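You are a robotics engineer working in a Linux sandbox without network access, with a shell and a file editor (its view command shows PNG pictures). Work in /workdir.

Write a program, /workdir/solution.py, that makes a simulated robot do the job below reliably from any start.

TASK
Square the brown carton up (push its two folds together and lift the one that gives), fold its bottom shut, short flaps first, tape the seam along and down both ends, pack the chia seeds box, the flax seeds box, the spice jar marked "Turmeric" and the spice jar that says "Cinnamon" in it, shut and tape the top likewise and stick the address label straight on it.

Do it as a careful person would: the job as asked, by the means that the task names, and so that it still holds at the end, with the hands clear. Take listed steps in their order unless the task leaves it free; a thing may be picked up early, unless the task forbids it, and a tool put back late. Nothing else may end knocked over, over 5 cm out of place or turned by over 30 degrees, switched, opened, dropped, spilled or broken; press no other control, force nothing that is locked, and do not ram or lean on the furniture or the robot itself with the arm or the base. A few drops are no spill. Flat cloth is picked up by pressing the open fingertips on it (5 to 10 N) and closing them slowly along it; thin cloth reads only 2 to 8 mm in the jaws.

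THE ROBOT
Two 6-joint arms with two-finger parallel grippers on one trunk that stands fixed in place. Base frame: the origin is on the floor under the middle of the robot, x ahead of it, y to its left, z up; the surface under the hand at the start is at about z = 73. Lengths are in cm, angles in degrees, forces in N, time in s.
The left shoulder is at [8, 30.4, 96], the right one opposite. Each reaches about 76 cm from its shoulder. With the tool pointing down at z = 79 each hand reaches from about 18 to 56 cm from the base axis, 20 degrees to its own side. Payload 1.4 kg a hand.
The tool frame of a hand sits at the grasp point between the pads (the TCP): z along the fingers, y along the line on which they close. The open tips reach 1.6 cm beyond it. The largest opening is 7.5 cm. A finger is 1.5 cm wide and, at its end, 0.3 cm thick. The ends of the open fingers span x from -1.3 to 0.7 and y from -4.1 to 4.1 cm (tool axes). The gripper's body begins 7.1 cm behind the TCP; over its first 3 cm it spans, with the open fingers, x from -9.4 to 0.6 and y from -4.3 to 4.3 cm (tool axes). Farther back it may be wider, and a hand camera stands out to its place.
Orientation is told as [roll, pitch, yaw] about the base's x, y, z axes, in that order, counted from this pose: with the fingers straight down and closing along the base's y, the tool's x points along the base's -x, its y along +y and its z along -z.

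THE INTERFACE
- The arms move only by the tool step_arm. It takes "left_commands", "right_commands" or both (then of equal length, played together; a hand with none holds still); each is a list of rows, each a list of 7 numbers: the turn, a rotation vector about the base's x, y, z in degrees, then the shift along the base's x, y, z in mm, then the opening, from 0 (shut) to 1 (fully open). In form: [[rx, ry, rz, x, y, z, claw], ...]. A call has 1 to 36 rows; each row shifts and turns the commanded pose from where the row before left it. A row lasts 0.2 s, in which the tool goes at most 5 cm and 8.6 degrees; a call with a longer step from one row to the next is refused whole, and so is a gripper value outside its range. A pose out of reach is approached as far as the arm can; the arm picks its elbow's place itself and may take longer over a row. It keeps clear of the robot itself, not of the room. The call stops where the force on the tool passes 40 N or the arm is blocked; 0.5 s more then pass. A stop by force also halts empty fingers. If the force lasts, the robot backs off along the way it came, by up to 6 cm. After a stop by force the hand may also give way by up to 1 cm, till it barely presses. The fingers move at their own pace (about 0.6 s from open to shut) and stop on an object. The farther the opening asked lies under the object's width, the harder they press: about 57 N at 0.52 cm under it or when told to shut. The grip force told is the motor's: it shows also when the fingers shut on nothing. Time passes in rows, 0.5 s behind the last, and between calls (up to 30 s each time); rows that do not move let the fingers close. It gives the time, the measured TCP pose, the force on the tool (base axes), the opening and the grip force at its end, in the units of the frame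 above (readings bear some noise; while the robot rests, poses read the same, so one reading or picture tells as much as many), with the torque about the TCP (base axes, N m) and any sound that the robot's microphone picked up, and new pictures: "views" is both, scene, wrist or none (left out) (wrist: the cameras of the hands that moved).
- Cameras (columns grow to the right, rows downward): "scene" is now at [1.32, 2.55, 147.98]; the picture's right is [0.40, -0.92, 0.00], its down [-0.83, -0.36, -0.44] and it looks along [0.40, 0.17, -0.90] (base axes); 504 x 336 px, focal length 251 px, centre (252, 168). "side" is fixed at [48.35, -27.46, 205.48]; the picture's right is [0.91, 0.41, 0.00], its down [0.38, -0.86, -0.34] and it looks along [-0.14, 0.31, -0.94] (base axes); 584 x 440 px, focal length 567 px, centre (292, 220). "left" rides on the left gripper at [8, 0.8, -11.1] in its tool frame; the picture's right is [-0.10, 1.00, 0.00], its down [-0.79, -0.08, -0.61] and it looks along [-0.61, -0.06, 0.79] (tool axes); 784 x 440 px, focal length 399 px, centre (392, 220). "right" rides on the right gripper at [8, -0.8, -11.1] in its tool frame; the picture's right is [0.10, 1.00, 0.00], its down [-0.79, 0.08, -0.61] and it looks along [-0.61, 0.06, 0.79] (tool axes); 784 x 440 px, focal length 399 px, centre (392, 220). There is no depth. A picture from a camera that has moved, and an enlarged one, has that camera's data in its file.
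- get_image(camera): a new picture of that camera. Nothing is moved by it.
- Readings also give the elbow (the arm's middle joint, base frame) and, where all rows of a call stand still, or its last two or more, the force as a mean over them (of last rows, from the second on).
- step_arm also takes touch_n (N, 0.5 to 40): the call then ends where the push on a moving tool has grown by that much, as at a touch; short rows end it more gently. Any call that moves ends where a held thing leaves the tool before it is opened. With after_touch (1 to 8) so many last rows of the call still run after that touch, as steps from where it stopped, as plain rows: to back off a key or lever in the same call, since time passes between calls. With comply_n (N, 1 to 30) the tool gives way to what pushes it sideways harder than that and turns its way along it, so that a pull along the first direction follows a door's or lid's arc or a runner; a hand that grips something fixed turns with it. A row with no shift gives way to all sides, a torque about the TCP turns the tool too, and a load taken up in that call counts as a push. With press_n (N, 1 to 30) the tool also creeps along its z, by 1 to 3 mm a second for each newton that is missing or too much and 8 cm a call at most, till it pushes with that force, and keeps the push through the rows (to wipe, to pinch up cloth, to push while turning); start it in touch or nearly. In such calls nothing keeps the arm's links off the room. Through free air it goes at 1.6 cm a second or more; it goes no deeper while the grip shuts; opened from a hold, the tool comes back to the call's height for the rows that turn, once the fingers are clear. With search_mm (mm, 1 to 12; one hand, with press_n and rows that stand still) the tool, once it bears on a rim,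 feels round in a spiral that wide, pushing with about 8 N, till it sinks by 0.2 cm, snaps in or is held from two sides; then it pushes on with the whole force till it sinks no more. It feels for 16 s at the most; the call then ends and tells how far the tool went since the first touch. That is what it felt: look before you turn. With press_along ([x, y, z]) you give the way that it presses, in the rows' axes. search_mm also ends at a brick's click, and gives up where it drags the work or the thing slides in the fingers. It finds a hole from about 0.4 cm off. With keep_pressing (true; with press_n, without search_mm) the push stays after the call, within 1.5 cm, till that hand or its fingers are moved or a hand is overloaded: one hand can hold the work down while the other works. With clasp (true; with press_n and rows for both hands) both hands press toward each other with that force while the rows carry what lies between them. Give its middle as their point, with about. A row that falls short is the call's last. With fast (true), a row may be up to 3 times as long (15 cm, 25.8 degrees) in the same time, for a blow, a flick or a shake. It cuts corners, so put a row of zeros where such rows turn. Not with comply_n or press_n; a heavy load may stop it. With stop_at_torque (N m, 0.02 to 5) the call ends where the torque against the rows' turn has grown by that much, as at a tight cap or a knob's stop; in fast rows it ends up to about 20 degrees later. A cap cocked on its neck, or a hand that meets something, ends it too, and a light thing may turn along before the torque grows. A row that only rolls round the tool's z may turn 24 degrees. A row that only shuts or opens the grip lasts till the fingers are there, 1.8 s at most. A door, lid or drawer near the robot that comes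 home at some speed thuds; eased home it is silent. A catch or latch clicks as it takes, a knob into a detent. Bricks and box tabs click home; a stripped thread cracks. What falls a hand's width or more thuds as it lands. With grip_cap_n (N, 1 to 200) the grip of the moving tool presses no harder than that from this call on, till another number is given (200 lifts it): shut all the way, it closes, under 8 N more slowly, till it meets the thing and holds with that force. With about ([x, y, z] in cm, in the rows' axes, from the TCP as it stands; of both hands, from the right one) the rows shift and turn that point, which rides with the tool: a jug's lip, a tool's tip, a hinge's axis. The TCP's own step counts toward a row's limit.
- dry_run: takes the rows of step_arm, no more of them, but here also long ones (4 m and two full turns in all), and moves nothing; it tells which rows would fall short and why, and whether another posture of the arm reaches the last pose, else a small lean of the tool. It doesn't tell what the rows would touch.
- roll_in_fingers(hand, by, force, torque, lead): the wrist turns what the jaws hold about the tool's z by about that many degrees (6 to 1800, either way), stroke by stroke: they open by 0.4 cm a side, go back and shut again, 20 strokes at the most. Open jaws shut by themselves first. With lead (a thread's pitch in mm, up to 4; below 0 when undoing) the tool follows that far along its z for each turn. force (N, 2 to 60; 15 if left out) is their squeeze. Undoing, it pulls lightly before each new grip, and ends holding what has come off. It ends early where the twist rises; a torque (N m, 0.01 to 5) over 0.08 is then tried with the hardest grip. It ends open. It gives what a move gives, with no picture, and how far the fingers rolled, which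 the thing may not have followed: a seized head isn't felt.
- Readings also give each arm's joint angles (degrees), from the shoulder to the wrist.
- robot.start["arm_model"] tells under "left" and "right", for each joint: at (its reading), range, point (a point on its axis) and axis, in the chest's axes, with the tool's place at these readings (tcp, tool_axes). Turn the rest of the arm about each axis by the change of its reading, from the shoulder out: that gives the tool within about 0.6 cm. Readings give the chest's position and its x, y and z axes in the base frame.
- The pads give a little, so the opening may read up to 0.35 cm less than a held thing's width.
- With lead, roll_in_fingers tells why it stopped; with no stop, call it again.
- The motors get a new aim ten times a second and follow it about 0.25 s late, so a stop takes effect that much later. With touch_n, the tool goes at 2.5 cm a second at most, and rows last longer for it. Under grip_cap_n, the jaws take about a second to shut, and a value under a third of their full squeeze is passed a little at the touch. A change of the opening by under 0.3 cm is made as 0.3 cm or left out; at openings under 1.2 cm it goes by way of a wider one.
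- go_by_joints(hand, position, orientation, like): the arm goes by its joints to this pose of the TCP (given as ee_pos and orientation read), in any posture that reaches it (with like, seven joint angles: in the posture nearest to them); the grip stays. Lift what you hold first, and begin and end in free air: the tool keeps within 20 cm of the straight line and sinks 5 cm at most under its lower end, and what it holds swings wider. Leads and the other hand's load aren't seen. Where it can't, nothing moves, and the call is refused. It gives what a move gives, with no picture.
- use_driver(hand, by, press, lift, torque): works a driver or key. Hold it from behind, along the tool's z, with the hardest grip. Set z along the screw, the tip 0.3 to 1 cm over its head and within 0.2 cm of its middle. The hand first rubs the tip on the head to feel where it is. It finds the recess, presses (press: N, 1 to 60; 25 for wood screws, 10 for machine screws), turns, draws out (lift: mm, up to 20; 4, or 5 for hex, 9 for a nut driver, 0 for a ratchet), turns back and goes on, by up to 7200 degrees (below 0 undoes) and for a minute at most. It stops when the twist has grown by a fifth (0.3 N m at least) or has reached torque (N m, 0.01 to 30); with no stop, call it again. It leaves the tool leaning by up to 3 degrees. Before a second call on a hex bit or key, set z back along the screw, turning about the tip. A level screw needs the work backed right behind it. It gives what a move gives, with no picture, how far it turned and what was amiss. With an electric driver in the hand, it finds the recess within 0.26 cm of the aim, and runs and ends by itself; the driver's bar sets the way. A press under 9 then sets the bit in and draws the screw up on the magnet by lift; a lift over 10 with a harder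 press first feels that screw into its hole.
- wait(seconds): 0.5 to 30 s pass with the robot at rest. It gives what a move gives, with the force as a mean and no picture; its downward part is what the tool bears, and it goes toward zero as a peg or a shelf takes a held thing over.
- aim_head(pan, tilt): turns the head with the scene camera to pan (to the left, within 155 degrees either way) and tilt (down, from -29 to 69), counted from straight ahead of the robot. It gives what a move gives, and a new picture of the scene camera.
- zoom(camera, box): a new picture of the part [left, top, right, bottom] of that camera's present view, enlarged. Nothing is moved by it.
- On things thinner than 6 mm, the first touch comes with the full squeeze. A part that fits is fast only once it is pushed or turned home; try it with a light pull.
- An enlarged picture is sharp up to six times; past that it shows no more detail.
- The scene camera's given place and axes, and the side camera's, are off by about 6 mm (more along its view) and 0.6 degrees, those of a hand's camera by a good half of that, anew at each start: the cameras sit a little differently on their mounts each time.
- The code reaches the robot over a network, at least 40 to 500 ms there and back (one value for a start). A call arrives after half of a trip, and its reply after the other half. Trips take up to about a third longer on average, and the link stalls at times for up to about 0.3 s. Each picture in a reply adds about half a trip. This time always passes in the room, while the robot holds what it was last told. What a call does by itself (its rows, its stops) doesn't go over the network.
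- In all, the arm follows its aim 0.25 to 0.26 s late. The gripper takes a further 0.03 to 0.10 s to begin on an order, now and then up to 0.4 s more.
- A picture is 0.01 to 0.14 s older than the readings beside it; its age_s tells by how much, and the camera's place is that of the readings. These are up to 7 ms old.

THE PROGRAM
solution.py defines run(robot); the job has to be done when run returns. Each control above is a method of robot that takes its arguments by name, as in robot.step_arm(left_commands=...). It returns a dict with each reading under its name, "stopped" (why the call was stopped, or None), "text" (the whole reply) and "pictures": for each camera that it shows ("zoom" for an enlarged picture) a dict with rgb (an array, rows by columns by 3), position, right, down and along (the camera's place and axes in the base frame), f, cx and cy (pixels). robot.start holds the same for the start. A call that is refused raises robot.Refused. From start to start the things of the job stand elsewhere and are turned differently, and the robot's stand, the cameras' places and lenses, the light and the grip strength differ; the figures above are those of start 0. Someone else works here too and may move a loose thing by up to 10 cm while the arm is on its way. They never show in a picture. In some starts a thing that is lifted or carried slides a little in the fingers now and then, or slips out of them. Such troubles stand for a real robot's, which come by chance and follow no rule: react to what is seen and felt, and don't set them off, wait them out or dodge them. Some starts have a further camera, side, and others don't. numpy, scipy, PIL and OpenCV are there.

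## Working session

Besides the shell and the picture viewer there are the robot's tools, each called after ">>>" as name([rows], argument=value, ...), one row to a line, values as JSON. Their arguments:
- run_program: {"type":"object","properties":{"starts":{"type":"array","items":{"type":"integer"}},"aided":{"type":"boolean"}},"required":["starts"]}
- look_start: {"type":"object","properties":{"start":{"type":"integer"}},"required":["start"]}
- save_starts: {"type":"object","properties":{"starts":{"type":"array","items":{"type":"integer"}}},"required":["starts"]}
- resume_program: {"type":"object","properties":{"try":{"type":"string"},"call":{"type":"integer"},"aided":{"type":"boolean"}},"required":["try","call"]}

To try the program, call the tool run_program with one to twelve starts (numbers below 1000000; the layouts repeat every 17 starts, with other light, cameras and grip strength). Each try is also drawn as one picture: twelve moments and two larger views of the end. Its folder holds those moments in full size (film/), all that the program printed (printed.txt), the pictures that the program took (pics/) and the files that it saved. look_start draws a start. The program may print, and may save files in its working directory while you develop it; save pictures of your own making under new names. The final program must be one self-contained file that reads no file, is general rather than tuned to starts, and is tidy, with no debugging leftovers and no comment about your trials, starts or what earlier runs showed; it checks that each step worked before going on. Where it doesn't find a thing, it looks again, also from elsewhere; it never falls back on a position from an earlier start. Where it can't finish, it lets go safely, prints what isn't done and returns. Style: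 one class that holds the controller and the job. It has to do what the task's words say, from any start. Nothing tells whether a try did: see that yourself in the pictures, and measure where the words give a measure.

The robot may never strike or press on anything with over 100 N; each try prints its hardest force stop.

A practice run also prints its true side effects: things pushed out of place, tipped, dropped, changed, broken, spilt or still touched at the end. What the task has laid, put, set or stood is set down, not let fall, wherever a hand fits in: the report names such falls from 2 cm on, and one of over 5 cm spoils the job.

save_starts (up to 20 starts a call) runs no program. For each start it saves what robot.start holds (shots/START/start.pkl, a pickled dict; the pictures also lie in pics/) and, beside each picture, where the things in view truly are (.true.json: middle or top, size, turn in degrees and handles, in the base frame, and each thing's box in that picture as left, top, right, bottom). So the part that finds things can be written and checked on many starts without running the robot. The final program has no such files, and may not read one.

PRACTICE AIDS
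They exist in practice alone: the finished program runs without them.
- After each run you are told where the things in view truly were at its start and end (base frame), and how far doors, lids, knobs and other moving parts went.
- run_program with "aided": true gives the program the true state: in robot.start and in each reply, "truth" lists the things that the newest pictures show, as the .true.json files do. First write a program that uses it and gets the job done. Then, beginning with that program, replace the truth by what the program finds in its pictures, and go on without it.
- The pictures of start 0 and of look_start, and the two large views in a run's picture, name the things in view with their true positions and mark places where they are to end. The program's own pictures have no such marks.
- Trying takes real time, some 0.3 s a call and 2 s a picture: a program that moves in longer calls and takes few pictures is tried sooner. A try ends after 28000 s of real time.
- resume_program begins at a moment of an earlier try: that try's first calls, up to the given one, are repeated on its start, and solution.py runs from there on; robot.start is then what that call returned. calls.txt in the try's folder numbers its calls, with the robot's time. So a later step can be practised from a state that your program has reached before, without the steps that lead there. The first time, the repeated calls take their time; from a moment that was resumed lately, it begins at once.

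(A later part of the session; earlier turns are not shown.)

```bash
cd /workdir && cat src/k_pack.py src/l_label.py src/m_job.py src/z_run.py
```

```text
    # ------------------------------------------------------------ packing

    def check_thing(self, name, hand):
        """Looks at a thing with the head and with a hand close to it. Returns the shift from where it was thought to be."""
        known, model = self.things[name], self.model_of(name, self.things[name])
        others = self.obstacles([name, 'table', 'trays', 'robot', 'room'])
        pictures = [dict(picture, solids=others) for picture in (self.hand_picture(hand), self.look(corners(self.solids[name][0])))]
        values, quality = fit_model(pictures, model, known, (.6, .6, 4), (.4, .2, .1, .05))
        seen = sum(edge_points(picture, model, known, .05)[2] for picture in pictures)
        self.note('check', values - known, quality, seen)
        if seen > 12 and quality < .2 * seen / (seen + 10):
            raise Trouble(f'the {name} is no longer where it was')
        return np.r_[(values - known)[:2], 0] * (seen > 12)

    def goods_plan(self, hand, name, lean, offset, lowered, obstacles, cost):
        """How a hand takes one of the goods with a grip and lowers it through one of some rows of poses."""
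        jar = name in JARS
        fingers = -sin(lean) * X - cos(lean) * Z
        grip = tool(fingers, X, offset * X + (GOODS_HEIGHT - 1) * Z + .9 * fingers)
        frames = self.place_of(name) @ turn(Z, np.arange(0, 360, 15 if jar else 180))
        takes = shift(np.outer([7, 4.4, 0], Z)) @ (frames @ grip)[:, None]
        taking = self.rate(hand, takes, self.obstacles([name]), opening=6.2, other=())
        self.load[hand] = goods_load(jar, grip)
        lowering = self.rate(hand, lowered @ grip, obstacles, opening=4.6, other=())
        self.load[hand] = None
        first = np.argmax(taking - abs(self.solve(hand, takes[:, -1])[0][:, 5]) / 500)
        last = np.argmax(lowering - cost)
        return {'rating': min(taking[first], lowering[last]), 'hand': hand, 'grip': grip, 'take': takes[first],
                'lowering': lowering[last], 'lowered': lowered[last], 'cost': abs(lean - 15) / 200 + offset / 10 + cost[last]}

    def packing_plans(self, name):
        """Ways to stand one of the goods in its place in the carton. Over the flaps it may be tilted for more reach."""
        jar = name in JARS
        heading, inset, tilt = grid([-90, -80, -102, -115] if jar else [-90], [0, .25], [0, 15, 28, 40])
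        along, across = PLACES[name]
        places = carton_top(self.carton) @ standing(along - np.sign(along) * inset, across, heading, -HEIGHT)
        lifts, shares = np.array([HEIGHT + FLAP + 1.2, 13, 9, 5, 2.5, 0]), np.array([1, .85, .65, .45, .28, .12])
        obstacles = self.obstacles(['table', name] + [('lower', wall) for wall in range(4)])
        plans = []
        for hand, side in SIDE.items():
            axis = np.cross(unit((places[0, :3, 3] - (6, 30 * side, 0)) * (1, 1, 0)), Z)
            lowered = (shift(np.outer(lifts, Z) + places[:, None, :3, 3]) @ turn(axis, np.outer(tilt, shares), 6.5 * Z)
                       @ pose(places[:, None, :3, :3]))
            plans += [self.goods_plan(hand, name, lean, offset, lowered, obstacles, tilt / 500 + inset / 2)
                      for lean, offset in zip(*grid(np.arange(0, 41, 5), [0] if jar else [1.6, 2]))]
        return plans

    def nearing_plans(self, name, packer):
        """Ways to stand one of the goods on a free spot from which a hand can pack it."""
        x, y = grid(np.arange(self.table_edge + 4, 60, 1.), np.arange(-25, 45, 1.))
        points = np.column_stack([x, y, 0 * x + TABLE + 5])
        tray, half = self.solids['trays'][0]
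        off_rim = abs(box_distance(points, (tray, half + 99 * Z)))
        room = np.min([box_distance(points, solid) for solid in self.obstacles(['table', 'trays', 'robot', name])], 0)
        offsets = points - (6, 30 * SIDE[packer], 0)
        radius, heading = np.hypot(*offsets.T[:2]), np.degrees(np.arctan2(offsets[:, 1], offsets[:, 0]))
        in_carton = np.linalg.norm(points - self.carton['frame'][:3, 3], axis=1) < 15
        cost = np.maximum(radius - 38, 30 - radius) + 9 * (np.maximum(6 - room, 0) + np.maximum(4 - off_rim, 0) + 9 * in_carton)
        index, twist = grid(np.argsort(cost + np.hypot(x - self.things[name][0], y - self.things[name][1]) / 3)[:36:3],
                            np.arange(0, 360, 15) if name in JARS else [0, 180, 15, 195, -15, 165])
        frames = standing(x[index], y[index], heading[index] + twist, self.floor_at(x[index], y[index]))
        obstacles = self.obstacles(['table', 'trays', name])
        return [self.goods_plan(hand, name, lean, 0, shift(np.outer([8, 2.5, 0], Z)) @ frames[:, None], obstacles, cost[index] / 50)
                for hand in SIDE for lean in range(-45, 46, 15)]

    def pack(self, name):
        """Takes one of the goods and stands it in the carton, by way of a handier spot if need be."""
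        for attempt in range(2):
            plans = self.packing_plans(name)
            direct = attempt or max(plan['rating'] for plan in plans) > .15
            if not direct:
                plans = self.nearing_plans(name, max(plans, key=lambda plan: plan['lowering'])['hand'])
            plan = self.best_plan('pack the ' + name, plans)
            self.note(name, direct, plan['hand'], plan['rating'], plan['grip'][:3, 2], plan['lowered'][-1, :3, 3])
            self.carry_goods(name, plan['hand'], plan['grip'], plan['take'], plan['lowered'])
            if direct:
                self.packed[name], self.solids[name] = np.linalg.inv(self.carton['frame']) @ plan['lowered'][-1], []
                self.park(plan['hand'])
                self.check_carton(skew=0, flaps=3)
                return

    def carry_goods(self, name, hand, grip, take, lowered):
        jar, way = name in JARS, lowered @ grip
        self.park(OTHER[hand])
        self.travel(hand, take[1], 6.2, hold=2)
        take = shift(self.check_thing(name, hand)) @ take
        self.steer(hand, [take[1], take[2]])
        self.grip(hand, 0, hold=7, grip_cap_n=20 if jar else 10)
        self.note('width', self.width(hand), self.fingertip(hand) - apply(take[2], TIP * Z))
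        if not 3.1 < self.width(hand) < 4.4:
            raise Trouble('did not get hold of the ' + name)
        self.load[hand], self.solids[name] = dict(goods_load(jar, grip), name=name, taken=take[2]), []
        self.move(hand, take[0], step=1.2, hold=0)
        self.travel(hand, way[0], hold=1)
        correction = self.steer(hand, [*way[:-1], shift(.9 * Z) @ way[-1]], step=1.2)
        self.move(hand, shift(-.2 * Z) @ way[-1] @ correction, step=.5, hold=2)
        self.note('down', self.fingertip(hand) - apply(way[-1], TIP * Z))
        self.load[hand], self.solids[name] = None, [goods_solid(jar, lowered[-1])]
        self.things[name] = np.r_[lowered[-1, :2, 3], yaw_of(lowered[-1])]
        self.move(hand, way[-1] @ correction, opening=self.width(hand) + 1, hold=3)
        self.move(hand, *way[-2::-1][:4], hold=0)

    # ------------------------------------------------------------ the label

    @staticmethod
    def laying_way(label, grip):
        """Poses in which a hand brings the label down to a pose, and then draws out from under it."""
        down, end = label @ grip, label[..., :3, 0] * (1, 1, 0)
        return np.stack([shift(3 * Z) @ down, down, shift(2.5 * end) @ down @ shift(-Z),
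                         shift(3 * end + 3 * Z) @ down @ shift(-2 * Z)], -3)

    def label_plans(self, hand):
        """Ways in which a hand pinches the label's free end, peels it off and lays it along the seam."""
        heading, side, aside = grid(np.arange(-90, 91, 15), [1, -1], [-1.9, 0, 1.9])
        level = -np.column_stack([cos(heading), sin(heading), 0 * heading])
        pads = np.column_stack([3.65 + 0 * aside, aside, 0 * aside])
        deep = np.minimum(.85 / (cos(heading) + 1e-9), (2.9 - aside * np.sign(heading)) / (abs(sin(heading)) + 1e-9)) < 1.75
        level, pads, side = level[deep], pads[deep], side[deep]
        grips = tool(level, side[:, None] * np.cross(Z, level), pads + .7 * level)
        label = self.place_of('label') @ shift(FEEDER_HEIGHT * Z)
        nose = -LABEL_SIZE[0] / 2 * X
        peeled = label @ shift(np.outer([0, 0, 0, 4], Z)) @ turn(Y, [0, -12, -25, -25], nose)
        along, across, tilt = grid([-3, -1.5, 0, 1.5, 3], [3.1, -3.1], [10, 15, 20, 27])
        places = carton_top(self.carton) @ standing(along, across, 90 + 90 * SIDE[hand], 0)
        laid = places @ turn(Y, -tilt, nose)
        laying = np.array([self.rate(hand, self.laying_way(laid, grip), self.obstacles(), opening=1.2, tips=2, other=())
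                           for grip in grips])
        laying_cost = tilt / 60 + abs(along) / 15
        plans = []
        for grip, ahead, pad, rating in zip(grips, level, pads, laying):
            last = np.argmax(np.minimum(rating, .7) - laying_cost)
            for pitch in 0, 10, 20, 30:
                pitched = shift(pad) @ turn(np.cross(Z, ahead), pitch) @ shift(-pad) @ grip
                take = np.concatenate([label @ shift(np.outer([-4, -2], ahead)) @ pitched, peeled @ pitched])
                taking, = self.rate(hand, take[None], self.obstacles(), opening=np.r_[2.2, 2.2, 2.2, 0, 0, 0], tips=4, other=())
                plans.append({'rating': min(taking, rating[last], .7), 'hand': hand, 'grip': grip, 'take': take, 'place': places[last],
                              'laid': laid[last], 'cost': laying_cost[last] + pitch / 60 + (1 + ahead[0]) / 5 + abs(pad[1]) / 20
                              - SIDE[hand] / 8})
        return plans

    def peel_label(self, plan):
        hand = plan['hand']
        self.park(OTHER[hand])
        self.travel(hand, plan['take'][0], 2.2, hold=2)
        take = shift(self.check_thing('label', hand)) @ plan['take']
        take = take @ self.steer(hand, take[:3])
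        self.move(hand, take[2], opening=0, hold=6, grip_cap_n=200)
        self.move(hand, *take[3:], step=.5)
        self.load[hand] = label_load(plan['grip'])

    def measure_label(self, hand):
        """Corrects how the label sits in the fingers, from the head's view of it. Returns how well it fits."""
        frame = self.hand_pose(hand) @ self.load[hand]['frame']
        picture = self.look(corners(slab(frame, (14, 11), 1)), 5)
        values, quality = fit_best([picture], lambda v: label_model(frame @ standing(*v[:3], 0), v[3]),
                                   [(0, 0, yaw, 1) for yaw in (0, -12, 12)], (.4, .4, 5, .5), keep=2, blurs=(.5, .25, .12, .06))
        self.note('label', values, quality)
        if quality < .2:
            raise Trouble('the label is not in the fingers')
        if (abs(values[:3]) > (.5, .5, 2.5)).any():
            self.load[hand] = label_load(np.linalg.inv(self.load[hand]['frame'] @ standing(*values[:3], 0)))

    def dabs(self, hand, label, spots, opening, other=None):
        """Poses in which the fingertips, side by side across a lying label, stand over spots of it and on them."""
        lean, slant, side = grid([0, 15, 30, 45], [-.4, 0, .4] if opening == 0 else [0], [1, -1])
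        along = np.outer(sin(lean), X) + np.outer(slant, Y) - np.outer(cos(lean), Z)
        tips = np.array([(x, y, z) for x, y in spots for z in (2.5, 0)])
        ways = label @ shift(tips) @ tool(along, np.outer(side, X), np.zeros(3))[:, None]
        way = self.choose('press the label on', hand, ways, self.obstacles(), abs(lean - 15) / 60 + abs(slant),
                          opening=opening, tips=4, other=other)
        return way.reshape(-1, 2, 4, 4)

    def lay_label(self, plan):
        """Sets the held label's nose on the carton, holds it down there and draws the pinching fingers out."""
        hand, presser = plan['hand'], OTHER[plan['hand']]
        self.travel(hand, self.laying_way(plan['laid'], plan['grip'])[0], hold=2)
        self.measure_label(hand)
        above, down, out, away = self.laying_way(plan['laid'], np.linalg.inv(self.load[hand]['frame']))
        (over, on), = self.dabs(presser, plan['place'], [(-3.4, 0)], 3.2, self.along(hand, down))
        correction = self.steer(hand, [above, (above + down) / 2])
        self.move(hand, down @ correction, step=.4, hold=2)
        self.load[hand] = None
        self.travel(presser, shift(2 * Z) @ over, 3.2, hold=0)
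        self.move(presser, over, on, pushing(on, -8 * Z), step=1, hold=2)
        self.grip(hand, 1.2)
        self.move(hand, out @ correction, away, step=.5)
        self.move(presser, on, over)

    def press_label(self, hand, label):
        """Dabs the lying label down from its nose to its end."""
        places = np.linspace(-3.7, 3.7, 6)
        for opening in 3.8, 0:
            way = self.dabs(hand, label, [(x, 0) for x in places], opening)
            self.travel(hand, way[0, 0], opening, hold=0)
            self.move(hand, *[waypoint for over, on in way for waypoint in (over, on, pushing(on, -7 * Z), on, over)], step=1.3)

    def find_stuck_label(self, expected):
        """Where the label lies on the carton."""
        picture = self.look(corners(slab(expected, (18, 14), 1)), 5)
        values, quality = fit_best([picture], lambda v: label_model(expected @ standing(*v, -.3)),
                                   [(0, 0, yaw) for yaw in (0, -10, 10)], (.8, .8, 5), keep=2)
        self.note('stuck', values, quality)
        if quality < .3:
            raise Trouble('the label is not on the carton')
        return expected @ standing(*values, 0)

    def stick_label(self):
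        """Takes the label from its feeder and sticks it on the carton's top, along the seam."""
        if not self.label_plan or not self.label_plan['peeled']:
            self.label_plan = dict(self.best_plan('stick the label on', self.label_plans('left') + self.label_plans('right')), peeled=False)
            self.peel_label(self.label_plan)
            self.label_plan['peeled'] = True
        hand = self.label_plan['hand']
        if self.load[hand]:
            self.lay_label(self.label_plan)
        self.park()
        self.press_label(OTHER[hand], self.find_stuck_label(self.label_plan['place']))
        self.park()
        twist = wrap(yaw_of(self.find_stuck_label(self.label_plan['place'])) - yaw_of(self.carton['frame']), 180)
        self.note('twist', twist)
        if abs(twist) > 10:
            raise Trouble('the label sits askew')

    # ------------------------------------------------------------ the job

    def lying(self):
        return abs(self.carton['frame'][2, 2]) < .5

    def upended(self):
        """The carton's state if it were stood on the end that points away from the robot."""
        frame = turn(self.carton['frame'][:3, 0], -90) @ self.carton['frame']
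        return dict(self.carton, frame=self.resting(frame, *self.carton['frame'][:2, 3]))

    def set_upright(self, place):
        """Stands the lying carton up at a place."""
        for _ in range(3):
            if not self.lying():
                return
            before = self.carton
            self.stand_up(*self.free_place(*place))
            self.check_carton(before, flaps=5)
        raise Trouble('the carton does not stand')

    def lay_over(self):
        """Tips the carton, whose upper end is taped shut, on to its side."""
        for _ in range(3):
            if self.lying():
                return
            before = self.carton
            self.tumble_carton((50, self.free_place(46, -16, -90)[1]))
            self.check_carton(before, skew=0)
        raise Trouble('the carton does not tip over')

    def back_off(self, hand):
        """Lets go of a flap and draws the hand a little away from all that it is near."""
        frame = self.aim[hand][0]
        if not self.load[hand] and self.opening[hand] == 0 and self.width(hand) > .1:
            self.grip(hand, min(self.width(hand) + 1.5, FULL_OPENING))
        directions = unit([Z, Z - frame[:3, 2], .2 * Z - frame[:3, 2], Z - X, Z + Y, Z - Y])
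        ways = shift(directions[:, None] * np.array([1, 2.5, 4, 6])[:, None]) @ frame
        angles, margin = self.solve(hand, ways)
        room = np.minimum(self.clearance(hand, angles, self.obstacles()), 2).mean(1)
        if room.max() < 2 and margin.min(1).max() > 0:
            self.move(hand, *ways[np.argmax(room - 9 * (margin.min(1) < 0))], step=1.2)

    def put_down(self, hand):
        """Sets what a hand holds back where it was taken; the label stays in the fingers."""
        name = self.load[hand]['name']
        if name == 'tape gun':
            self.lay_gun(self.things[name])
        elif name != 'label':
            down = self.load[hand]['taken']
            self.travel(hand, shift(6 * Z) @ down)
            self.move(hand, down, step=.8, hold=2)
            self.load[hand] = None
            self.grip(hand, 6.2)
            self.note_thing(name, self.things[name])
            self.move(hand, shift(7 * Z) @ down)

    def free_hands(self):
        """Stops all pushing, sets down what the hands hold and parks them."""
        self.follow({hand: [self.hand_pose(hand)] for hand in SIDE}, step=3)
        for hand in SIDE:
            if self.load[hand] and self.load[hand]['name'] != 'label' and self.width(hand) < 1:
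                self.load[hand] = None
        for hand in sorted(SIDE, key=lambda hand: bool(self.load[hand])):
            self.back_off(hand)
        for hand in sorted(SIDE, key=lambda hand: bool(self.load[hand])):
            if self.load[hand]:
                self.put_down(hand)
            self.park(hand)

    def recover(self):
        """Frees the hands and looks where everything is now."""
        self.free_hands()
        if self.solids['unknown']:
            return
        picture = self.overview()
        self.take_tone_of_wood(picture)
        peeled = self.label_plan and self.label_plan['peeled']
        self.find_things([name for name in THINGS if name not in self.packed and not (name == 'label' and peeled)], picture)
        self.search(self.find_gun, picture, self.solids['trays'][1][0][:3, 3])
        if not self.lying():
            self.check_flaps()
        elif self.carton['skew'] < 80:
            if self.measure_lying_carton() < .24:
                self.find_flat_carton(picture)
        else:
            self.check_carton(self.upended())

    def steps(self):
        def closing(end):
            return [(f'fold the short {end} flaps', self.shut_short_flaps), (f'fold the long {end} flaps', self.shut_long_flaps),
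                    (f'tape the {end}', self.tape_shut)]

        return [('look the table over', self.survey), ('square the carton up', self.square_up),
                ('stand the carton bottom up', lambda: self.set_upright(FOLDING_PLACE)), *closing('bottom'),
                ('tip the carton over', self.lay_over), ('stand the carton upright', lambda: self.set_upright(PACKING_PLACE)),
                *((f'pack the {name}', lambda name=name: self.pack(name)) for name in PLACES), *closing('top'),
                ('stick the label on', self.stick_label), ('put the tape gun back', self.return_gun),
                ('take the hands away', self.park)]

    def insist(self, step):
        """Tries a step a few times. Returns None once it has worked, else what went wrong."""
        for attempt in range(5):
            self.whim = .12 * attempt
            try:
                if attempt:
                    self.recover()
                step()
                return None
            except (Trouble, self.robot.Refused) as error:
                trouble = str(error)
                self.note('TROUBLE', trouble)
        return trouble

    def do_job(self):
        steps = self.steps()
        for index, (_, step) in enumerate(steps):
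            trouble = self.insist(step)
            if trouble:
                self.insist(self.free_hands)
                print(f'Gave up: {trouble}. Not done:', ', '.join(name for name, _ in steps[index:]))
                return
        print('The carton is packed, taped and labelled.')


def run(robot):
    CartonPacker(robot).do_job()
```

```bash
cd /workdir && cat dev/wrap.py dev/all.py S.py; ls runs/070_start20 | head -50
```

```text
import pickle, base64, zlib, time, traceback
np.set_printoptions(precision=2, suppress=True, linewidth=170)
def pack(o):
    if isinstance(o, dict):
        return {k: (('png', cv2.imencode('.png', v)[1].tobytes()) if k == 'rgb' else pack(v)) for k, v in o.items()}
    return type(o)(pack(v) for v in o) if isinstance(o, (list, tuple)) else o
def unpack(o):
    if isinstance(o, dict):
        return {k: (cv2.imdecode(np.frombuffer(v[1], np.uint8), 1) if k == 'rgb' else unpack(v)) for k, v in o.items()}
    return type(o)(unpack(v) for v in o) if isinstance(o, (list, tuple)) else o
def keep(name, o): pickle.dump(pack(o), open(name + '.pkl', 'wb'))
def fetch(name): return unpack(pickle.load(open(name, 'rb')))
class Dev(CartonPacker):
    def __init__(s, robot):
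        super().__init__(robot); s.n = 0; s.truth = robot.start.get('truth', []); s.t0 = time.time()
        if STATE:
            d = unpack(pickle.loads(base64.b64decode(STATE))); [d.pop(k, None) for k in ('reading', 'verbose', 'first', 'last')]; s.__dict__.update(d); s.solids.setdefault('unknown', [])
    def call(s, name, **a):
        r = super().call(name, **a); s.n += 1
        if 'truth' in r: s.truth = r['truth']
        if name == 'step_arm' and (r['stopped'] or 'out of reach' in r['text']):
            print(f'[{s.n}] STOP', [l for l in r['text'].splitlines() if not l.startswith(('left_', 'right_', 'clock', 'chest', 'head'))])
            for h in SIDE:
                if h + '_commands' in a:
                    print('  ', h, 'now', r[h + '_joint angles'], 'F', r[h + '_contact_force'])
                    if s.verbose: print(np.c_[np.arange(1, len(s.sent[h]) + 1), inverse(h, s.sent[h])[0], inverse(h, s.sent[h])[1]].round(0))
        return r
    verbose = False
    def send(s, targets, options):
        s.sent = targets; return super().send(targets, options)
    def state(s):
        d = {k: v for k, v in s.__dict__.items() if k not in ('robot', 'truth', 't0', 'last_rate', 'sent') and not callable(v)}
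        d['reading'] = {k: v for k, v in s.reading.items() if k not in ('pictures', 'truth')}
        if d['head']: d['head'] = dict(d['head'], rgb=0 * d['head']['rgb'])
        return d
    def mark(s, tag):
        keep(f'st_{s.n:04d}_{tag}', s.state()); print(f"[{s.n}] {tag} t={s.reading['clock']:.0f} real={time.time()-s.t0:.0f} cpu={time.process_time():.0f}")
    def true(s, name): return [t for t in s.truth if t['name'] == name]
    def tell(s, tag='', look=True):
        if look: s.call('get_image', camera='scene')
        print(f'[{s.n}]', tag, ' '.join((t['name'][13:].replace('bottom','B').replace('top','T').replace(' flap','').replace(' wall','W').replace(' ','')+'=%.0f'%t['now'] if 'now' in t else f"C={t['centre']} yaw {t['yaw']} tilt {t['tilt']}") for t in sorted(s.truth,key=lambda t:t['name']) if t['name'].startswith('brown') and 'inside' not in t['name'] and ('now' not in t or abs(t['now'])>1.5) and not t['name'].endswith(('back wall','left wall'))))
    def note(s, *a):
        if a[0] not in ('steer', 'probe', 'touch') or s.verbose: print('  ', *[('%.2f' % x if isinstance(x, float) else x) for x in a])
    def mine(s, tag='', q=0):
        c = s.carton; f = c['frame']
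        print(f"  {tag} q={q:.2f} at {f[:3,3].round(1)} yaw {yaw_of(f):.1f} skew {c['skew']:.0f} up {c['upper'].round()}", end=' '); s.tell()
    def best(s, what, rating, cost=0):
        try: k = super().best(what, rating, cost)
        except Trouble:
            if len(rating) == len(s.last_rate[-1]): s.why(2)
            raise
        if (s.verbose or rating[k] < -.05) and len(rating) == len(s.last_rate[-1]): print('  ' + what, f'ok {(rating>0).sum()}/{len(rating)}', end=''); s.why(pick=[k])
        return k
    def measure_carton(s, *a, **k):
        q = super().measure_carton(*a, **k)
        if k.get('picture') is None: s.mine('m', q)
        return q
    def find_carton(s, *a):
        q = super().find_carton(*a); s.mine('SEARCH', q); return q
    first, last = 0, 99
    def steps(s):
        def wrapped(i, name, step):
            def go():
                try: step()
                except Trouble as e:
                    print(f'[{s.n}] in', [f.name for f in traceback.extract_tb(e.__traceback__)[1:] if f.name != '<lambda>']); raise
                s.mark('%02d' % i + ''.join(w[:4] for w in name.split() if w not in ('the', 'carton')))
            return name, go
        return [wrapped(i, *st) for i, st in enumerate(super().steps()) if s.first <= i <= s.last]
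    def snap(s, scale=3):
        s.photo(s.carton['frame'][None, :3, 3], scale)
    def rate(s, hand, candidates, obstacles, **options):
        r = super().rate(hand, candidates, obstacles, **options); s.last_rate = hand, candidates, obstacles, options, r; return r
    def why(s, count=3, pick=None):
        hand, C, obstacles, options, r = s.last_rate
        for k in (np.argsort(-r)[:count] if pick is None else pick):
            a, m = s.solve(hand, C[k]); room = s.clearance(hand, a, obstacles, **options); i = room.argmin(); t = 2 * options.get('tips', 0)
            c, rad = s.balls(hand, a, options.get('opening')); d = np.array([(box_distance(c, o) - rad)[i, t:-2] for o in obstacles]); j, ball = np.unravel_index(d.argmin(), d.shape)
            f = obstacles[j][0]; f = f[i] if f.ndim == 3 else f
            print(f'  why {hand} #{k} {r[k]:.2f}: margin {m.min():.0f}@{m.argmin()} q={a[m.argmin()].round()} jump {abs(np.diff(a,axis=0)).max(initial=0):.0f} room {room.min():.1f}@{i} (solid {d.min():.1f} ball {ball+t}/{len(rad)} at {c[i,ball+t].round()} box {f[:3,3].round()} {obstacles[j][1].round(1)}) z={C[k][i][:3,2]} x={C[k][i][:3,0]}')
def peek(b, hand, target, direction, dist=20, **o):
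    """dev: points the hand camera at target from a direction"""
    n = 3000; R = np.random.default_rng(1)
    d = unit(unit(direction) + R.normal(0, .15, (n, 3))); eye = target + d * dist
    cam = tool(-d, R.normal(size=(n, 3)), eye - TIP * d)
    F = cam @ turn(Y, 25) @ shift((-8, 0, 11.1))
    r = b.rate(hand, F[:, None], b.obstacles())
    k = np.argmax(np.minimum(r, .8) + d @ unit(direction) * 5 - abs(b.solve(hand, F)[0] - b.aimed_angles(hand)).max(1) / 900)
    return b.travel(hand, F[k], hold=2, views='wrist')['pictures'][hand]
def run(robot):
    import sys
    out = sys.stdout; sys.stdout = open('log.txt', 'w', buffering=1)
    b = Dev(robot)
    try: b.do_job(); b.park(); keep('end', b.look(carton_top(b.carton)[None, :3, 3], 5))
    except Exception: traceback.print_exc(file=sys.stdout)
    sys.stdout = out; L = open('log.txt').read().splitlines()
    print(*[l[:110] for l in L if 'TROUBLE' in l][:4], L[-1][:110], sep='\n')
"""from S import * : the program's code for offline work"""
import glob as _g, sys as _s
_src=''.join(open(f).read() for f in sorted(_g.glob('/workdir/src/[a-y]_*.py')))+'\n\nSTATE=None\n'+open('/workdir/dev/wrap.py').read()
open('/tmp/S_src.py','w').write(_src)
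exec(compile(_src,'/tmp/S_src.py','exec'))
import glob, json, os, sys
from PIL import Image
def loadpic(f):
    d=json.load(open(f.replace('.png','.json')))
    d={k:(np.array(v) if isinstance(v,list) else v) for k,v in d.items()}
    d['rgb']=np.array(Image.open(f).convert('RGB')); return d
def sheet(ims,cols,scale=1,out='/workdir/view/a.png'):
    ims=[cv2.resize(i,None,fx=scale,fy=scale,interpolation=cv2.INTER_AREA if scale<1 else cv2.INTER_CUBIC) for i in ims]
    ims=[i if i.ndim==3 else np.dstack([i]*3) for i in ims]
    h=max(i.shape[0] for i in ims); w=max(i.shape[1] for i in ims); rows=-(-len(ims)//cols)
    M=np.zeros((h*rows,w*cols,3),np.uint8)
    for k,i in enumerate(ims): M[k//cols*h:k//cols*h+i.shape[0],k%cols*w:k%cols*w+i.shape[1]]=i
    Image.fromarray(M).save(out)
def label(im,t): 
    im=np.ascontiguousarray(im); cv2.putText(im,str(t),(3,22),0,.8,(0,0,0),4); cv2.putText(im,str(t),(3,22),0,.8,(255,255,0),2); return im
if os.path.exists('/workdir/view/a.png'): os.remove('/workdir/view/a.png')
def truth(s):
    T={}
    for f in glob.glob(f'/workdir/shots/{s%17}/pics/*.true.json'):
        for t in json.load(open(f))['things']:
            if t not in T.setdefault(t['name'],[]) and all(t.get('centre')!=u.get('centre') for u in T[t['name']]): T[t['name']].append(t)
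    return T
def latest(s,name): return fetch(sorted(glob.glob(f'/workdir/runs/*_start{s}/{name}.pkl'))[-1])
def draw(pic,model,values,im=None,col=(0,255,255),crop=3):
    im=pic['rgb'].copy() if im is None else im; edges,solids=model(np.array(values,float))
    P=np.concatenate([np.linspace(a,b,max(2,int(np.linalg.norm(b-a)/.45))) for a,b in edges])
    P=P[~hidden(pic['position'],P,solids+pic.get('solids',[]),pic.get('balls'))]; uv=project(pic,P)
    for u,v in uv:
        if 0<=u<im.shape[1]-1 and 0<=v<im.shape[0]-1: im[int(round(v)),int(round(u))]=col; 
    if crop is None: return im
    m=crop*pic['f']/80; lo=np.maximum(uv.min(0)-m,0).astype(int); hi=(uv.max(0)+m).astype(int)
    return im[lo[1]:hi[1],lo[0]:hi[0]]
class Still:
    def __init__(s,start): s.start=pickle.load(open(f'/workdir/shots/{start%17}/start.pkl','rb'))
def mosaic(run, numbers, b=None):
    """stitches stored zoom tiles (picture numbers) as photo() does"""
    T=[loadpic(f'/workdir/runs/{run}/pics/{n:03d}_zoom.png') for n in numbers]
    cx=max(t['cx'] for t in T); cy=max(t['cy'] for t in T); h,w=T[0]['rgb'].shape[:2]
    O=[(int(round(cx-t['cx'])),int(round(cy-t['cy']))) for t in T]
    im=np.full((max(o[1] for o in O)+h,max(o[0] for o in O)+w,3),np.nan,np.float32)
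    for t,(l,u) in zip(T,O):
        part=t['rgb'].astype(np.float32); win=im[u:u+h,l:l+w]; sh=(win.max(-1)<245)&(part.max(-1)<245)
        win[:]=part*win[sh].sum(0)/part[sh].sum(0) if sh.sum()>50 else part
    im*=min(1.6,235/np.percentile(im,99.5)); p=dict(T[0],rgb=im.clip(0,255).astype(np.uint8),cx=cx,cy=cy)
    return seen_from(p,camera_pose(p)@b.head_error) if b else p
def bot(run, call):
    b=Dev(Still(0)); d=fetch(glob.glob(f'/workdir/runs/{run}/st_{call:04d}*')[0]); b.__dict__.update(d); return b
calls.txt
end.pkl
film
film.png
log.txt
pics
printed.txt
solution.py
st_0067_00looktablover.pkl
st_0117_01squaup.pkl
st_0130_02stanbottup.pkl
st_0148_03foldshorbottflap.pkl
```

```bash
cd /workdir && for s in 19 33 23 27; do echo == $s; grep -n -i -E "TROUBLE|SEARCH|mark|step" runs/070_start$s/log.txt | cut -c1-220 | head -40; done
```

```text
== 19
87:   TROUBLE an arm was stopped: out of reach
93:   TROUBLE an arm was stopped: out of reach
99:   TROUBLE an arm was stopped: out of reach
106:   TROUBLE found no way to hold the short flaps
111:   TROUBLE found no way to hold the short flaps
== 33
41:   TROUBLE an arm was stopped: out of reach
56:   TROUBLE an arm was stopped: out of reach
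77:   TROUBLE an arm was stopped: out of reach
== 23
114:   TROUBLE an arm was stopped: stopped in row 9 (right hand): the held thing left the tool; the commanded pose is now the measured one
== 27
60:   TROUBLE the flax seeds box is no longer where it was
```

```bash
cd /workdir && sed -n 76,112p runs/070_start19/log.txt | cut -c1-330; echo ==33; sed -n 34,80p runs/070_start33/log.txt | cut -c1-300
```

```text
  m q=0.33 at [ 34.7 -11.   78.2] yaw -100.2 skew 90 up [ 0. -2.  1. -1.] [375]  C=[40.9, -12.2, 78.0] yaw -100.0 tilt 90 rightW=90
[375] 11packcinnjar t=1028 real=1217 cpu=84
   confirm carton 0.34 852
  m q=0.37 at [ 34.7 -11.   78.2] yaw -100.3 skew 90 up [-0. 59.  2. 58.] [388]  C=[40.9, -12.2, 78.0] yaw -100.0 tilt 90 rightT=59 rightW=90
[388] 12foldshortopflap t=1077 real=1259 cpu=86
   confirm carton 0.37 465
  m q=0.32 at [ 43.8 -17.9  78.2] yaw -49.6 skew 90 up [-0. 60.  2. 59.] [400]  C=[48.7, -13.7, 78.0] yaw -50.0 tilt 90
   confirm carton 0.31 485
[409] STOP ["left hand out of reach, approached as far as the arm can: row 18 (row 18: the arm would meet the robot's body; short by 0.3 cm and 5.0 degrees)", "left joints allow a turn about the tool's z of: [0.0, -180.0]"]
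   left now [63.3, 50.9, 0.0, 118.6, -73.2, 119.7, -64.2] F [-0.1, -1.1, 6.6]
[410] in ['shut_long_flaps', 'fold_long_flap', 'move', 'follow', 'send', 'send']
   TROUBLE an arm was stopped: out of reach
   flaps (np.float64(0.31), array([ 1., 83., 24., 85.])) (np.float64(0.31), array([ 1., 83., 24., 86.])) (np.float64(0.3), array([ 1., 81., 22., 60.]))
   confirm carton 0.34 388
[432] STOP ["left hand out of reach, approached as far as the arm can: row 13 (row 13: the arm would meet the robot's body; short by 0.4 cm and 5.0 degrees)", "left joints allow a turn about the tool's z of: [0.0, -180.0]"]
   left now [62.7, 51.1, 0.0, 119.2, -74.6, 118.1, -65.0] F [0.6, -0.7, 5.1]
[433] in ['shut_long_flaps', 'fold_long_flap', 'move', 'follow', 'send', 'send']
   TROUBLE an arm was stopped: out of reach
   flaps (np.float64(0.37), array([ 1., 84., 23., 87.])) (np.float64(0.37), array([ 1., 84., 23., 87.])) (np.float64(0.32), array([ 1., 82., 23., 60.]))
   confirm carton 0.32 381
[455] STOP ["left hand out of reach, approached as far as the arm can: row 13 (row 13: the arm would meet the robot's body; short by 0.4 cm and 5.0 degrees)", "left joints allow a turn about the tool's z of: [0.0, -180.0]"]
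   left now [62.8, 51.4, 0.0, 119.3, -75.0, 118.4, -65.7] F [-2.2, 1.3, 7.5]
[456] in ['shut_long_flaps', 'fold_long_flap', 'move', 'follow', 'send', 'send']
   TROUBLE an arm was stopped: out of reach
   flaps (np.float64(0.36), array([ 1., 84., 25., 87.])) (np.float64(0.35), array([ 1., 84., 25., 88.])) (np.float64(0.31), array([ 1., 82., 23., 60.]))
   confirm carton 0.43 503
  m q=0.40 at [ 44.1 -17.6  78.2] yaw -50.2 skew 90 up [38. 84. 24. 86.] [485]  C=[49.1, -13.4, 78.0] yaw -50.0 tilt 90 backT=40
  why right #13 -0.46: margin 41@0 q=[ 15.  14. 101.  46.  81. -23.] jump 11 room -0.6@3 (solid -0.6 ball 15/63 at [ 44. -23.  86.] box [ 41. -21.  86.] [8.8 0.2 3.2]) z=[ 0.29  0.24 -0.93] x=[-0.71 -0.59 -0.37]
  why right #1 -0.47: margin 25@0 q=[ 18.  26.  84.  63.  86. -22.] jump 11 room -0.6@3 (solid -0.6 ball 18/63 at [ 39. -15.  89.] box [ 41. -21.  86.] [8.8 0.2 3.2]) z=[ 0.13  0.11 -0.98] x=[-0.76 -0.63 -0.17]
[485] in ['shut_long_flaps', 'hold_short_flaps', 'choose', 'best', 'best']
   TROUBLE found no way to hold the short flaps
   flaps (np.float64(0.41), array([38., 85., 24., 86.])) (np.float64(0.41), array([38., 85., 24., 85.])) (np.float64(0.28), array([ 90.,  87., 105.,  88.]))
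  why right #1 -0.47: margin 25@0 q=[ 18.  26.  84.  63.  86. -22.] jump 11 room -0.6@3 (solid -0.6 ball 18/63 at [ 39. -15.  89.] box [ 41. -21.  86.] [8.8 0.2 3.2]) z=[ 0.13  0.11 -0.98] x=[-0.76 -0.63 -0.17]
  why right #13 -0.48: margin 41@0 q=[ 15.  14. 101.  46.  81. -23.] jump 11 room -0.6@3 (solid -0.6 ball 15/63 at [ 44. -23.  86.] box [ 41. -21.  86.] [8.8 0.2 3.2]) z=[ 0.29  0.24 -0.93] x=[-0.71 -0.59 -0.37]
[496] in ['shut_long_flaps', 'hold_short_flaps', 'choose', 'best', 'best']
   TROUBLE found no way to hold the short flaps
Gave up: found no way to hold the short flaps. Not done: fold the long top flaps, tape the top, stick the label on, put the tape gun back, take the hands away
==33
   roll [7.13 0.54 1.06]  rip
   roll [2.12 0.17 1.03]  rip, rip
   roll [-8.26 -0.11  1.  ]  rip, rip, rip rip, rip,
[248] STOP ['right hand out of reach, approached as far as the arm can: row 1 (row 1: the arm would meet the other arm; short by 0.6 cm and 1.0 degrees)', "left joints allow a turn about the tool's z of: [80.0, -160.0]", "right joints allow a turn about the tool's z of: [20.0, 0.0]"]
   left now [35.9, 48.6, 0.0, 65.7, 23.5, 47.6, -38.3] F [-1.5, 0.2, 14.7]
   right now [74.1, -4.0, 0.0, 130.3, -14.8, 144.7, -42.0] F [0.6, -0.8, -0.2]
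[250] in ['tape_shut', 'tape_seam', 'roll_tape', 'follow', 'send', 'send']
   TROUBLE an arm was stopped: out of reach
   flaps (np.float64(0.37), array([18., 88., 58., 87.])) (np.float64(0.37), array([21., 88., 58., 87.])) (np.float64(0.3), array([85., 90., 82., 91.]))
   confirm tape gun 0.72 306
   gun [ 0.24  0.05 -0.04 -0.02 -4.45  0.45] 0.40
   roll [12.4   0.03 -5.45] 
   roll [ 9.96 -0.05 -5.43] 
   roll [ 9.91 -0.17 -0.59]  rip
   roll [11.12  0.07 -0.24] 
   roll [7.63 0.5  1.24] 
   roll [7.44 0.41 1.06]  rip
   roll [2.6  0.2  1.02]  rip, rip
[299] STOP ['right hand out of reach, approached as far as the arm can: row 24 (row 24: the arm would meet the other arm; short by 0.4 cm and 1.0 degrees)', "left joints allow a turn about the tool's z of: [0.0, -160.0]", "right joints allow a turn about the tool's z of: [0.0, 0.0]", 'heard: rip, ri
   left now [35.7, 48.9, 0.0, 65.6, 22.6, 47.4, -38.3] F [-1.0, -0.1, 15.2]
   right now [73.0, -5.6, 0.0, 129.2, -11.8, 143.2, -40.5] F [0.2, -3.5, 0.3]
[301] in ['tape_shut', 'tape_seam', 'roll_tape', 'follow', 'send', 'send']
   TROUBLE an arm was stopped: out of reach
   flaps (np.float64(0.37), array([21., 88., 58., 86.])) (np.float64(0.36), array([18., 88., 58., 85.])) (np.float64(0.3), array([84., 91., 83., 89.]))
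   confirm tape gun 0.73 306
   gun [-0.03 -0.07 -0.15 -0.3   0.68 -0.05] 0.51
   roll [12.56  0.06 -5.3 ] 
   roll [10.17  0.06 -5.33] 
   roll [10.16  0.02 -0.8 ]  rip, rip
   roll [11.19  0.16 -0.22] 
   roll [8.18 0.54 1.27]  rip
   roll [6.93 0.95 1.28] 
   roll [6.51 0.45 1.12]  rip
   roll [2.36 0.22 1.11]  rip, rip
   roll [-8.09 -0.29  1.09]  rip, rip, rip, rip rip,
   roll [-10.94   0.14  -0.85] 
   roll [-9.76 -0.49 -0.85]  rip
   roll [-9.74 -0.43 -4.53]  rip
   roll [-9.68 -0.13 -5.01]  snap
[356] STOP ['right hand out of reach, approached as far as the arm can: row 7 (row 7: the arm would meet the other arm; short by 1.2 cm and 0.0 degrees)', "left joints allow a turn about the tool's z of: [0.0, -160.0]", "right joints allow a turn about the tool's z of: [150.0, -90.0]"]
   left now [35.5, 49.1, 0.0, 65.2, 23.5, 45.9, -38.5] F [-0.9, 0.3, 14.9]
   right now [68.9, -9.8, 0.0, 134.2, -16.4, 131.2, -27.1] F [0.2, -0.8, -6.0]
[358] in ['tape_shut', 'tape_seam', 'roll_tape', 'follow', 'send', 'send']
   TROUBLE an arm was stopped: out of reach
   flaps (np.float64(0.35), array([21., 88., 58., 89.])) (np.float64(0.35), array([18., 88., 58., 88.])) (np.float64(0.28), array([81., 89., 83., 90.]))
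   confirm tape gun 0.73 303
   gun [ 0.03 -0.11 -0.16 -0.29  0.47  0.29] 0.51
```

```bash
cd /workdir && echo ==23; sed -n 104,124p runs/070_start23/log.txt | cut -c1-330; echo ==20; sed -n 1,30p runs/070_start20/log.txt | cut -c1-260
```

```text
==23
   check [-0.01 -0.01  0.01] 0.43 369.62
   label [0.06 0.31 1.16 0.84] 0.41
   stuck [0.07 0.23 0.95] 0.64
   stuck [0.07 0.23 0.95] 0.64
   twist 0.95
[517] 15sticlabeon t=1489 real=1748 cpu=104
   confirm tape gun 0.69 307
[525] STOP ["right joints allow a turn about the tool's z of: [190.0, -50.0]", 'stopped in row 9 (right hand): the held thing left the tool; the commanded pose is now the measured one']
   right now [-47.9, 44.0, 0.0, 73.5, 50.5, 62.1, -65.0] F [0.2, -0.3, -1.7]
[526] in ['return_gun', 'take_gun', 'move', 'follow', 'send', 'send']
   TROUBLE an arm was stopped: stopped in row 9 (right hand): the held thing left the tool; the commanded pose is now the measured one
   flaps (np.float64(0.34), array([25., 87., 24., 82.])) (np.float64(0.33), array([86., 90., 87., 89.])) (np.float64(0.33), array([86., 90., 87., 89.]))
   confirm tape gun 0.69 307
[554] 16puttapegunback t=1561 real=1824 cpu=120
[554] 17takehandaway t=1561 real=1824 cpu=120
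The carton is packed, taped and labelled.
==20
   cal 0.07 [-0.62  0.42  0.21  0.21 -0.22 -0.32] []
   cal 0.08 [-0.37  0.26  0.07  0.09 -0.44 -0.19] [-0.01 -0.01 -0.01  0.01]
[67] 00looktablover t=178 real=246 cpu=39
   confirm carton 0.42 644
   confirm carton 0.54 285
   pinned -0.03 0.13
  m q=0.39 at [ 49.2 -12.7  79.8] yaw -87.0 skew 18 up [ 0.  0.  0. -0.] [104]  C=[48.4, -12.8, 73.2] yaw -87.0 tilt 0
   confirm carton 0.34 661
  m q=0.39 at [ 49.6 -13.5  79.8] yaw -84.1 skew 87 up [0. 0. 0. 0.] [117]  C=[48.8, -13.6, 73.2] yaw -84.0 tilt 0
[117] 01squaup t=367 real=449 cpu=50
   confirm carton 0.36 715
  m q=0.27 at [ 40.5 -15.6  84.3] yaw -85.8 skew 85 up [-1. -0.  0.  0.] [130]  C=[32.7, -16.0, 84.4] yaw -85.0 tilt 90 rightW=84
[130] 02stanbottup t=406 real=486 cpu=53
   confirm carton 0.28 937
  m q=0.15 at [ 44.9 -15.   84.3] yaw -92.7 skew 86 up [-1. 60. -0. 64.] [143]  C=[41.0, -14.7, 84.4] yaw -63.0 tilt 90
  SEARCH q=0.24 at [60.5  1.6 84.3] yaw -172.1 skew 85 up [ 0. 58. -2. 60.] [148]  C=[41.0, -14.7, 84.4] yaw -63.0 tilt 90
[148] 03foldshorbottflap t=450 real=560 cpu=70
   confirm carton 0.18 564
[156] in ['shut_long_flaps', 'place_carton', 'take_flap']
   TROUBLE did not get hold of the flap
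   flaps (np.float64(0.24), array([ 1., 94., 56., 90.])) (np.float64(0.23), array([ 1., 56.,  2., 62.])) (np.float64(0.23), array([ 1., 93.,  1., 88.]))
  m q=0.23 at [60.4  1.6 84.3] yaw -172.3 skew 86 up [ 1. 56. -3. 62.] [168]  C=[41.0, -14.7, 84.4] yaw -63.0 tilt 90
  SEARCH q=0.26 at [54.2  2.2 84.3] yaw -93.5 skew 86 up [ 6. 94. 54. 90.] [173]  C=[41.0, -14.7, 84.4] yaw -63.0 tilt 90
   confirm carton 0.28 755
[180] in ['shut_long_flaps', 'place_carton', 'take_flap']
   TROUBLE did not get hold of the flap
   flaps (np.float64(0.25), array([40., 88., 41., 81.])) (np.float64(0.25), array([ 8., 93., 51., 90.])) (np.float64(0.24), array([92., 89., 91., 90.]))
   confirm carton 0.05 804
[193] in ['shut_long_flaps', 'place_carton', 'take_flap', 'confirm_carton', 'confirm']
   TROUBLE the carton is no longer where it was
```

```bash
cd /workdir && cat > dev/t1.py <<'EOF'
def full(b, tag):
    b.call('get_image', camera='scene')
    print(tag, ' '.join(t['name'][13:].replace('bottom','B').replace('top','T').replace(' flap','').replace(' wall','W').replace(' ','')+'=%.1f'%t['now'] if 'now' in t else f"C={t['centre']} yaw {t['yaw']}" for t in sorted(b.truth,key=lambda t:t['name']) if t['name'].startswith('brown') and 'inside' not in t['name']))
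def run(robot):
    b = Dev(robot)
    full(b, 'start')
    follow = b.follow
    def stepwise(ways, **o):
        if len(ways) == 2 and len(ways['left']) == 10:
            for k in range(7):
                follow({h: w[k:k+1] for h, w in ways.items()}, **o)
                print('  ', [(apply(np.linalg.inv(b.carton['frame']), b.fingertip(h)).round(1), b.reading[h + '_contact_force']) for h in SIDE]); full(b, k)
                if k in (1, 3): b.snap(6)
            raise SystemExit
        return follow(ways, **o)
    b.follow = stepwise
    try: b.fold_short_flaps(102)
    except SystemExit: pass
EOF
./build dev/t1.py runs/070_start20/st_0130*.pkl
```

```text
(no output)
```

>>> resume_program(try="070_start20", call=130, aided=true)

```text
start 20: the program ran to its end; ended at 439 s after 23 calls; force stops 0; side effects: kit carton back bottom is still touched; kit carton right bottom is still touched; kit carton left bottom is still touched; kit carton front bottom is still touched; picture: runs/071_start20/film.png
truly, at the start (base frame, cm): brown carton middle [47.2, -14.4, 73.2], turned -86.0 degrees; chia seeds box middle [43.1, 16.8, 77.2], turned -76.0 degrees; brown carton inside top [43.0, -14.6, 79.8], turned -86.0 degrees; flax seeds box middle [45.0, 6.3, 77.2], turned -85.0 degrees; spice jar middle [34.7, 15.1, 77.0], turned -70.0 degrees; spice jar middle [36.6, 4.7, 77.0], turned -88.0 degrees; address label middle [53.9, 13.5, 81.0], turned -80.0 degrees; lid middle [36.6, 4.7, 79.9], turned -88.0 degrees; brown carton left bottom flap middle [39.3, -12.3, 73.8], turned to 0.0 degrees (shut 90.0, open 0.0); brown carton front bottom flap middle [39.1, -14.9, 73.2], turned to 0.0 degrees (shut 90.0, open 0.0); lid middle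 [34.7, 15.1, 79.9], turned -70.0 degrees; brown carton left wall middle [47.1, -11.9, 73.8], turned to 2.0 degrees (shut 90.0, open 0.0); brown carton back bottom flap middle [39.9, -27.8, 74.0], turned to 0.0 degrees (shut 90.0, open 0.0); brown carton back wall middle [48.0, -27.3, 74.0], turned to 178.0 degrees (shut 90.0, open 0.0); brown carton left top flap middle [54.8, -11.4, 73.8], turned to 0.0 degrees (shut 90.0, open 0.0); brown carton front top flap middle [55.3, -13.9, 73.2], turned to 0.0 degrees (shut 90.0, open 0.0)
truly, at the end (base frame, cm): brown carton middle [33.5, -15.6, 84.4], turned -35.0 degrees; chia seeds box middle [43.1, 16.8, 77.2], turned -76.0 degrees; brown carton inside top [37.3, -10.1, 88.6], turned -35.0 degrees; flax seeds box middle [45.0, 6.3, 77.2], turned -85.0 degrees; spice jar middle [34.7, 15.1, 77.0], turned -70.0 degrees; spice jar middle [36.6, 4.8, 77.0], turned -88.0 degrees; address label middle [53.9, 13.5, 81.0], turned -80.0 degrees; brown carton left bottom flap middle [32.6, -11.3, 92.1], turned to 5.0 degrees (shut 90.0, open 0.0); brown carton right bottom flap middle [47.4, -21.5, 92.1], turned to 1.8 degrees (shut 90.0, open 0.0); brown carton back bottom flap middle [46.6, -17.0, 92.5], turned to -1.2 degrees (shut 90.0, open 0.0); brown carton front bottom flap middle [33.3, -15.8, 92.5], turned to -4.0 degrees (shut 90.0, open 0.0); brown carton left wall middle [32.7, -11.0, 84.4], turned to 26.9 degrees (shut 90.0, open 0.0); brown carton right wall middle [47.4, -21.6, 84.4], turned to 26.9 degrees (shut 90.0, open 0.0); brown carton back wall middle [46.6, -17.0, 84.4], turned to 153.1 degrees (shut 90.0, open 0.0); brown carton left top flap middle [32.7, -11.0, 76.7], turned to 0.0 degrees (shut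 90.0, open 0.0); brown carton front top flap middle [33.4, -15.7, 76.3], turned to -2.5 degrees (shut 90.0, open 0.0)
truly, parts that move: brown carton left bottom flap turns from 90 (shut) to 0 (open) degrees: 0 at the start, 0 to 6.7 on the way, 5 at the end; brown carton front bottom flap turns from 90 (shut) to 0 (open) degrees: 0 at the start, -4 to 0.1 on the way, -4 at the end; brown carton left wall turns from 90 (shut) to 0 (open) degrees: 2 at the start, 2 to 132.5 on the way, 26.9 at the end; brown carton back bottom flap turns from 90 (shut) to 0 (open) degrees: 0 at the start, -14.1 to 1.3 on the way, -1.2 at the end; brown carton back wall turns from 90 (shut) to 0 (open) degrees: 178 at the start, 47.5 to 178 on the way, 153.1 at the end; brown carton left top flap turns from 90 (shut) to 0 (open) degrees: 0 at the start, 0 to 0 on the way, 0 at the end; brown carton front top flap turns from 90 (shut) to 0 (open) degrees: 0 at the start, -2.5 to 3.3 on the way, -2.5 at the end; brown carton back top flap turns from 90 (shut) to 0 (open) degrees: 0 at the start, 0 to 0 on the way, 0 at the end
start C=[32.7, -16.0, 84.4] yaw -85.0 frontB=0.1 rightB=0.0 rightW=83.6
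   confirm carton 0.28 937
   [(array([-9. ,  0.2, 10. ]), [0.1, 1.4, -0.7]), (array([10.5,  0. ,  9.6]), [0.7, -0.9, 0.1])]
0 C=[32.7, -16.0, 84.4] yaw -85.0 backB=-0.0 backW=96.4 frontB=0.1 leftB=0.6 leftW=83.6 rightB=0.0 rightT=0.0 rightW=83.6
   [(array([-7.8,  0. , 10.1]), [-0.5, 3.4, 0.6]), (array([9.1, 0. , 9.7]), [0.0, -2.6, 0.1])]
1 C=[33.8, -16.0, 84.4] yaw -70.0 backB=-0.0 backW=111.9 frontB=0.1 leftB=6.7 leftT=0.0 leftW=68.1 rightB=6.4 rightT=0.0 rightW=68.1
   [(array([-6.1, -0.3,  9.8]), [-0.4, 2.5, -0.2]), (array([ 7.5, -0.2,  9.3]), [1.3, -1.4, 0.7])]
2 C=[33.1, -16.0, 84.4] yaw -50.0 backB=-1.7 backW=133.7 frontB=-1.7 leftB=5.6 leftT=0.0 leftW=46.3 rightB=5.5 rightT=0.0 rightW=46.3
   [(array([-5.4, -0.7,  9. ]), [-0.3, 2.2, -0.4]), (array([ 6.6, -0.1,  8.9]), [0.4, -1.1, 0.4])]
3 C=[33.1, -16.5, 84.4] yaw -42.0 backB=-1.7 backW=139.8 frontB=-2.1 leftB=3.6 leftT=0.0 leftW=40.2 rightB=1.2 rightT=0.0 rightW=40.2
   [(array([-5.1, -0.7,  7.9]), [-0.5, 2.4, 0.2]), (array([6. , 0.3, 8.8]), [0.9, -3.2, 4.7])]
4 C=[33.2, -16.1, 84.4] yaw -39.0 backB=-1.7 backW=144.2 frontB=-2.3 leftB=3.8 leftT=0.0 leftW=35.8 rightB=1.2 rightT=0.0 rightW=35.8
   [(array([-4.6, -1. ,  7.3]), [-0.6, 2.3, 1.1]), (array([5.4, 0.7, 8.5]), [1.2, -2.9, 5.3])]
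5 C=[33.3, -15.9, 84.4] yaw -36.0 backB=-1.5 backW=149.4 frontB=-3.3 frontT=-1.4 leftB=4.3 leftT=0.0 leftW=30.6 rightB=1.3 rightW=30.6
   [(array([-4.5, -1. ,  6. ]), [-0.3, 2.1, 1.9]), (array([5.1, 1. , 7.8]), [0.8, -2.3, 5.3])]
6 C=[33.5, -15.6, 84.4] yaw -35.0 backB=-1.2 backW=153.1 frontB=-4.0 frontT=-2.5 leftB=5.0 leftT=0.0 leftW=26.9 rightB=1.8 rightW=26.9
```

```bash
cd /workdir && ls runs/071_start20/pics | grep png | tail -22 | tr '\n' ' '; cat > /tmp/a.py <<'EOF'
from S import *
F=sorted(glob.glob('runs/071_start20/pics/*_zoom.png'))
S=sorted(glob.glob('runs/071_start20/pics/*_scene.png'))
sheet([label(loadpic(f)['rgb'],f[-12:-9]) for f in F[-3:]]+[cv2.resize(loadpic(f)['rgb'][90:230,190:400],(504,336),interpolation=cv2.INTER_CUBIC) for f in S[-7:-4]],3)
EOF
./py /tmp/a.py
```

```text
163_scene.png 164_scene.png 169_zoom.png 172_scene.png 174_scene.png 175_zoom.png 177_scene.png 179_scene.png 180_zoom.png 182_scene.png 184_scene.png 186_scene.png 
```

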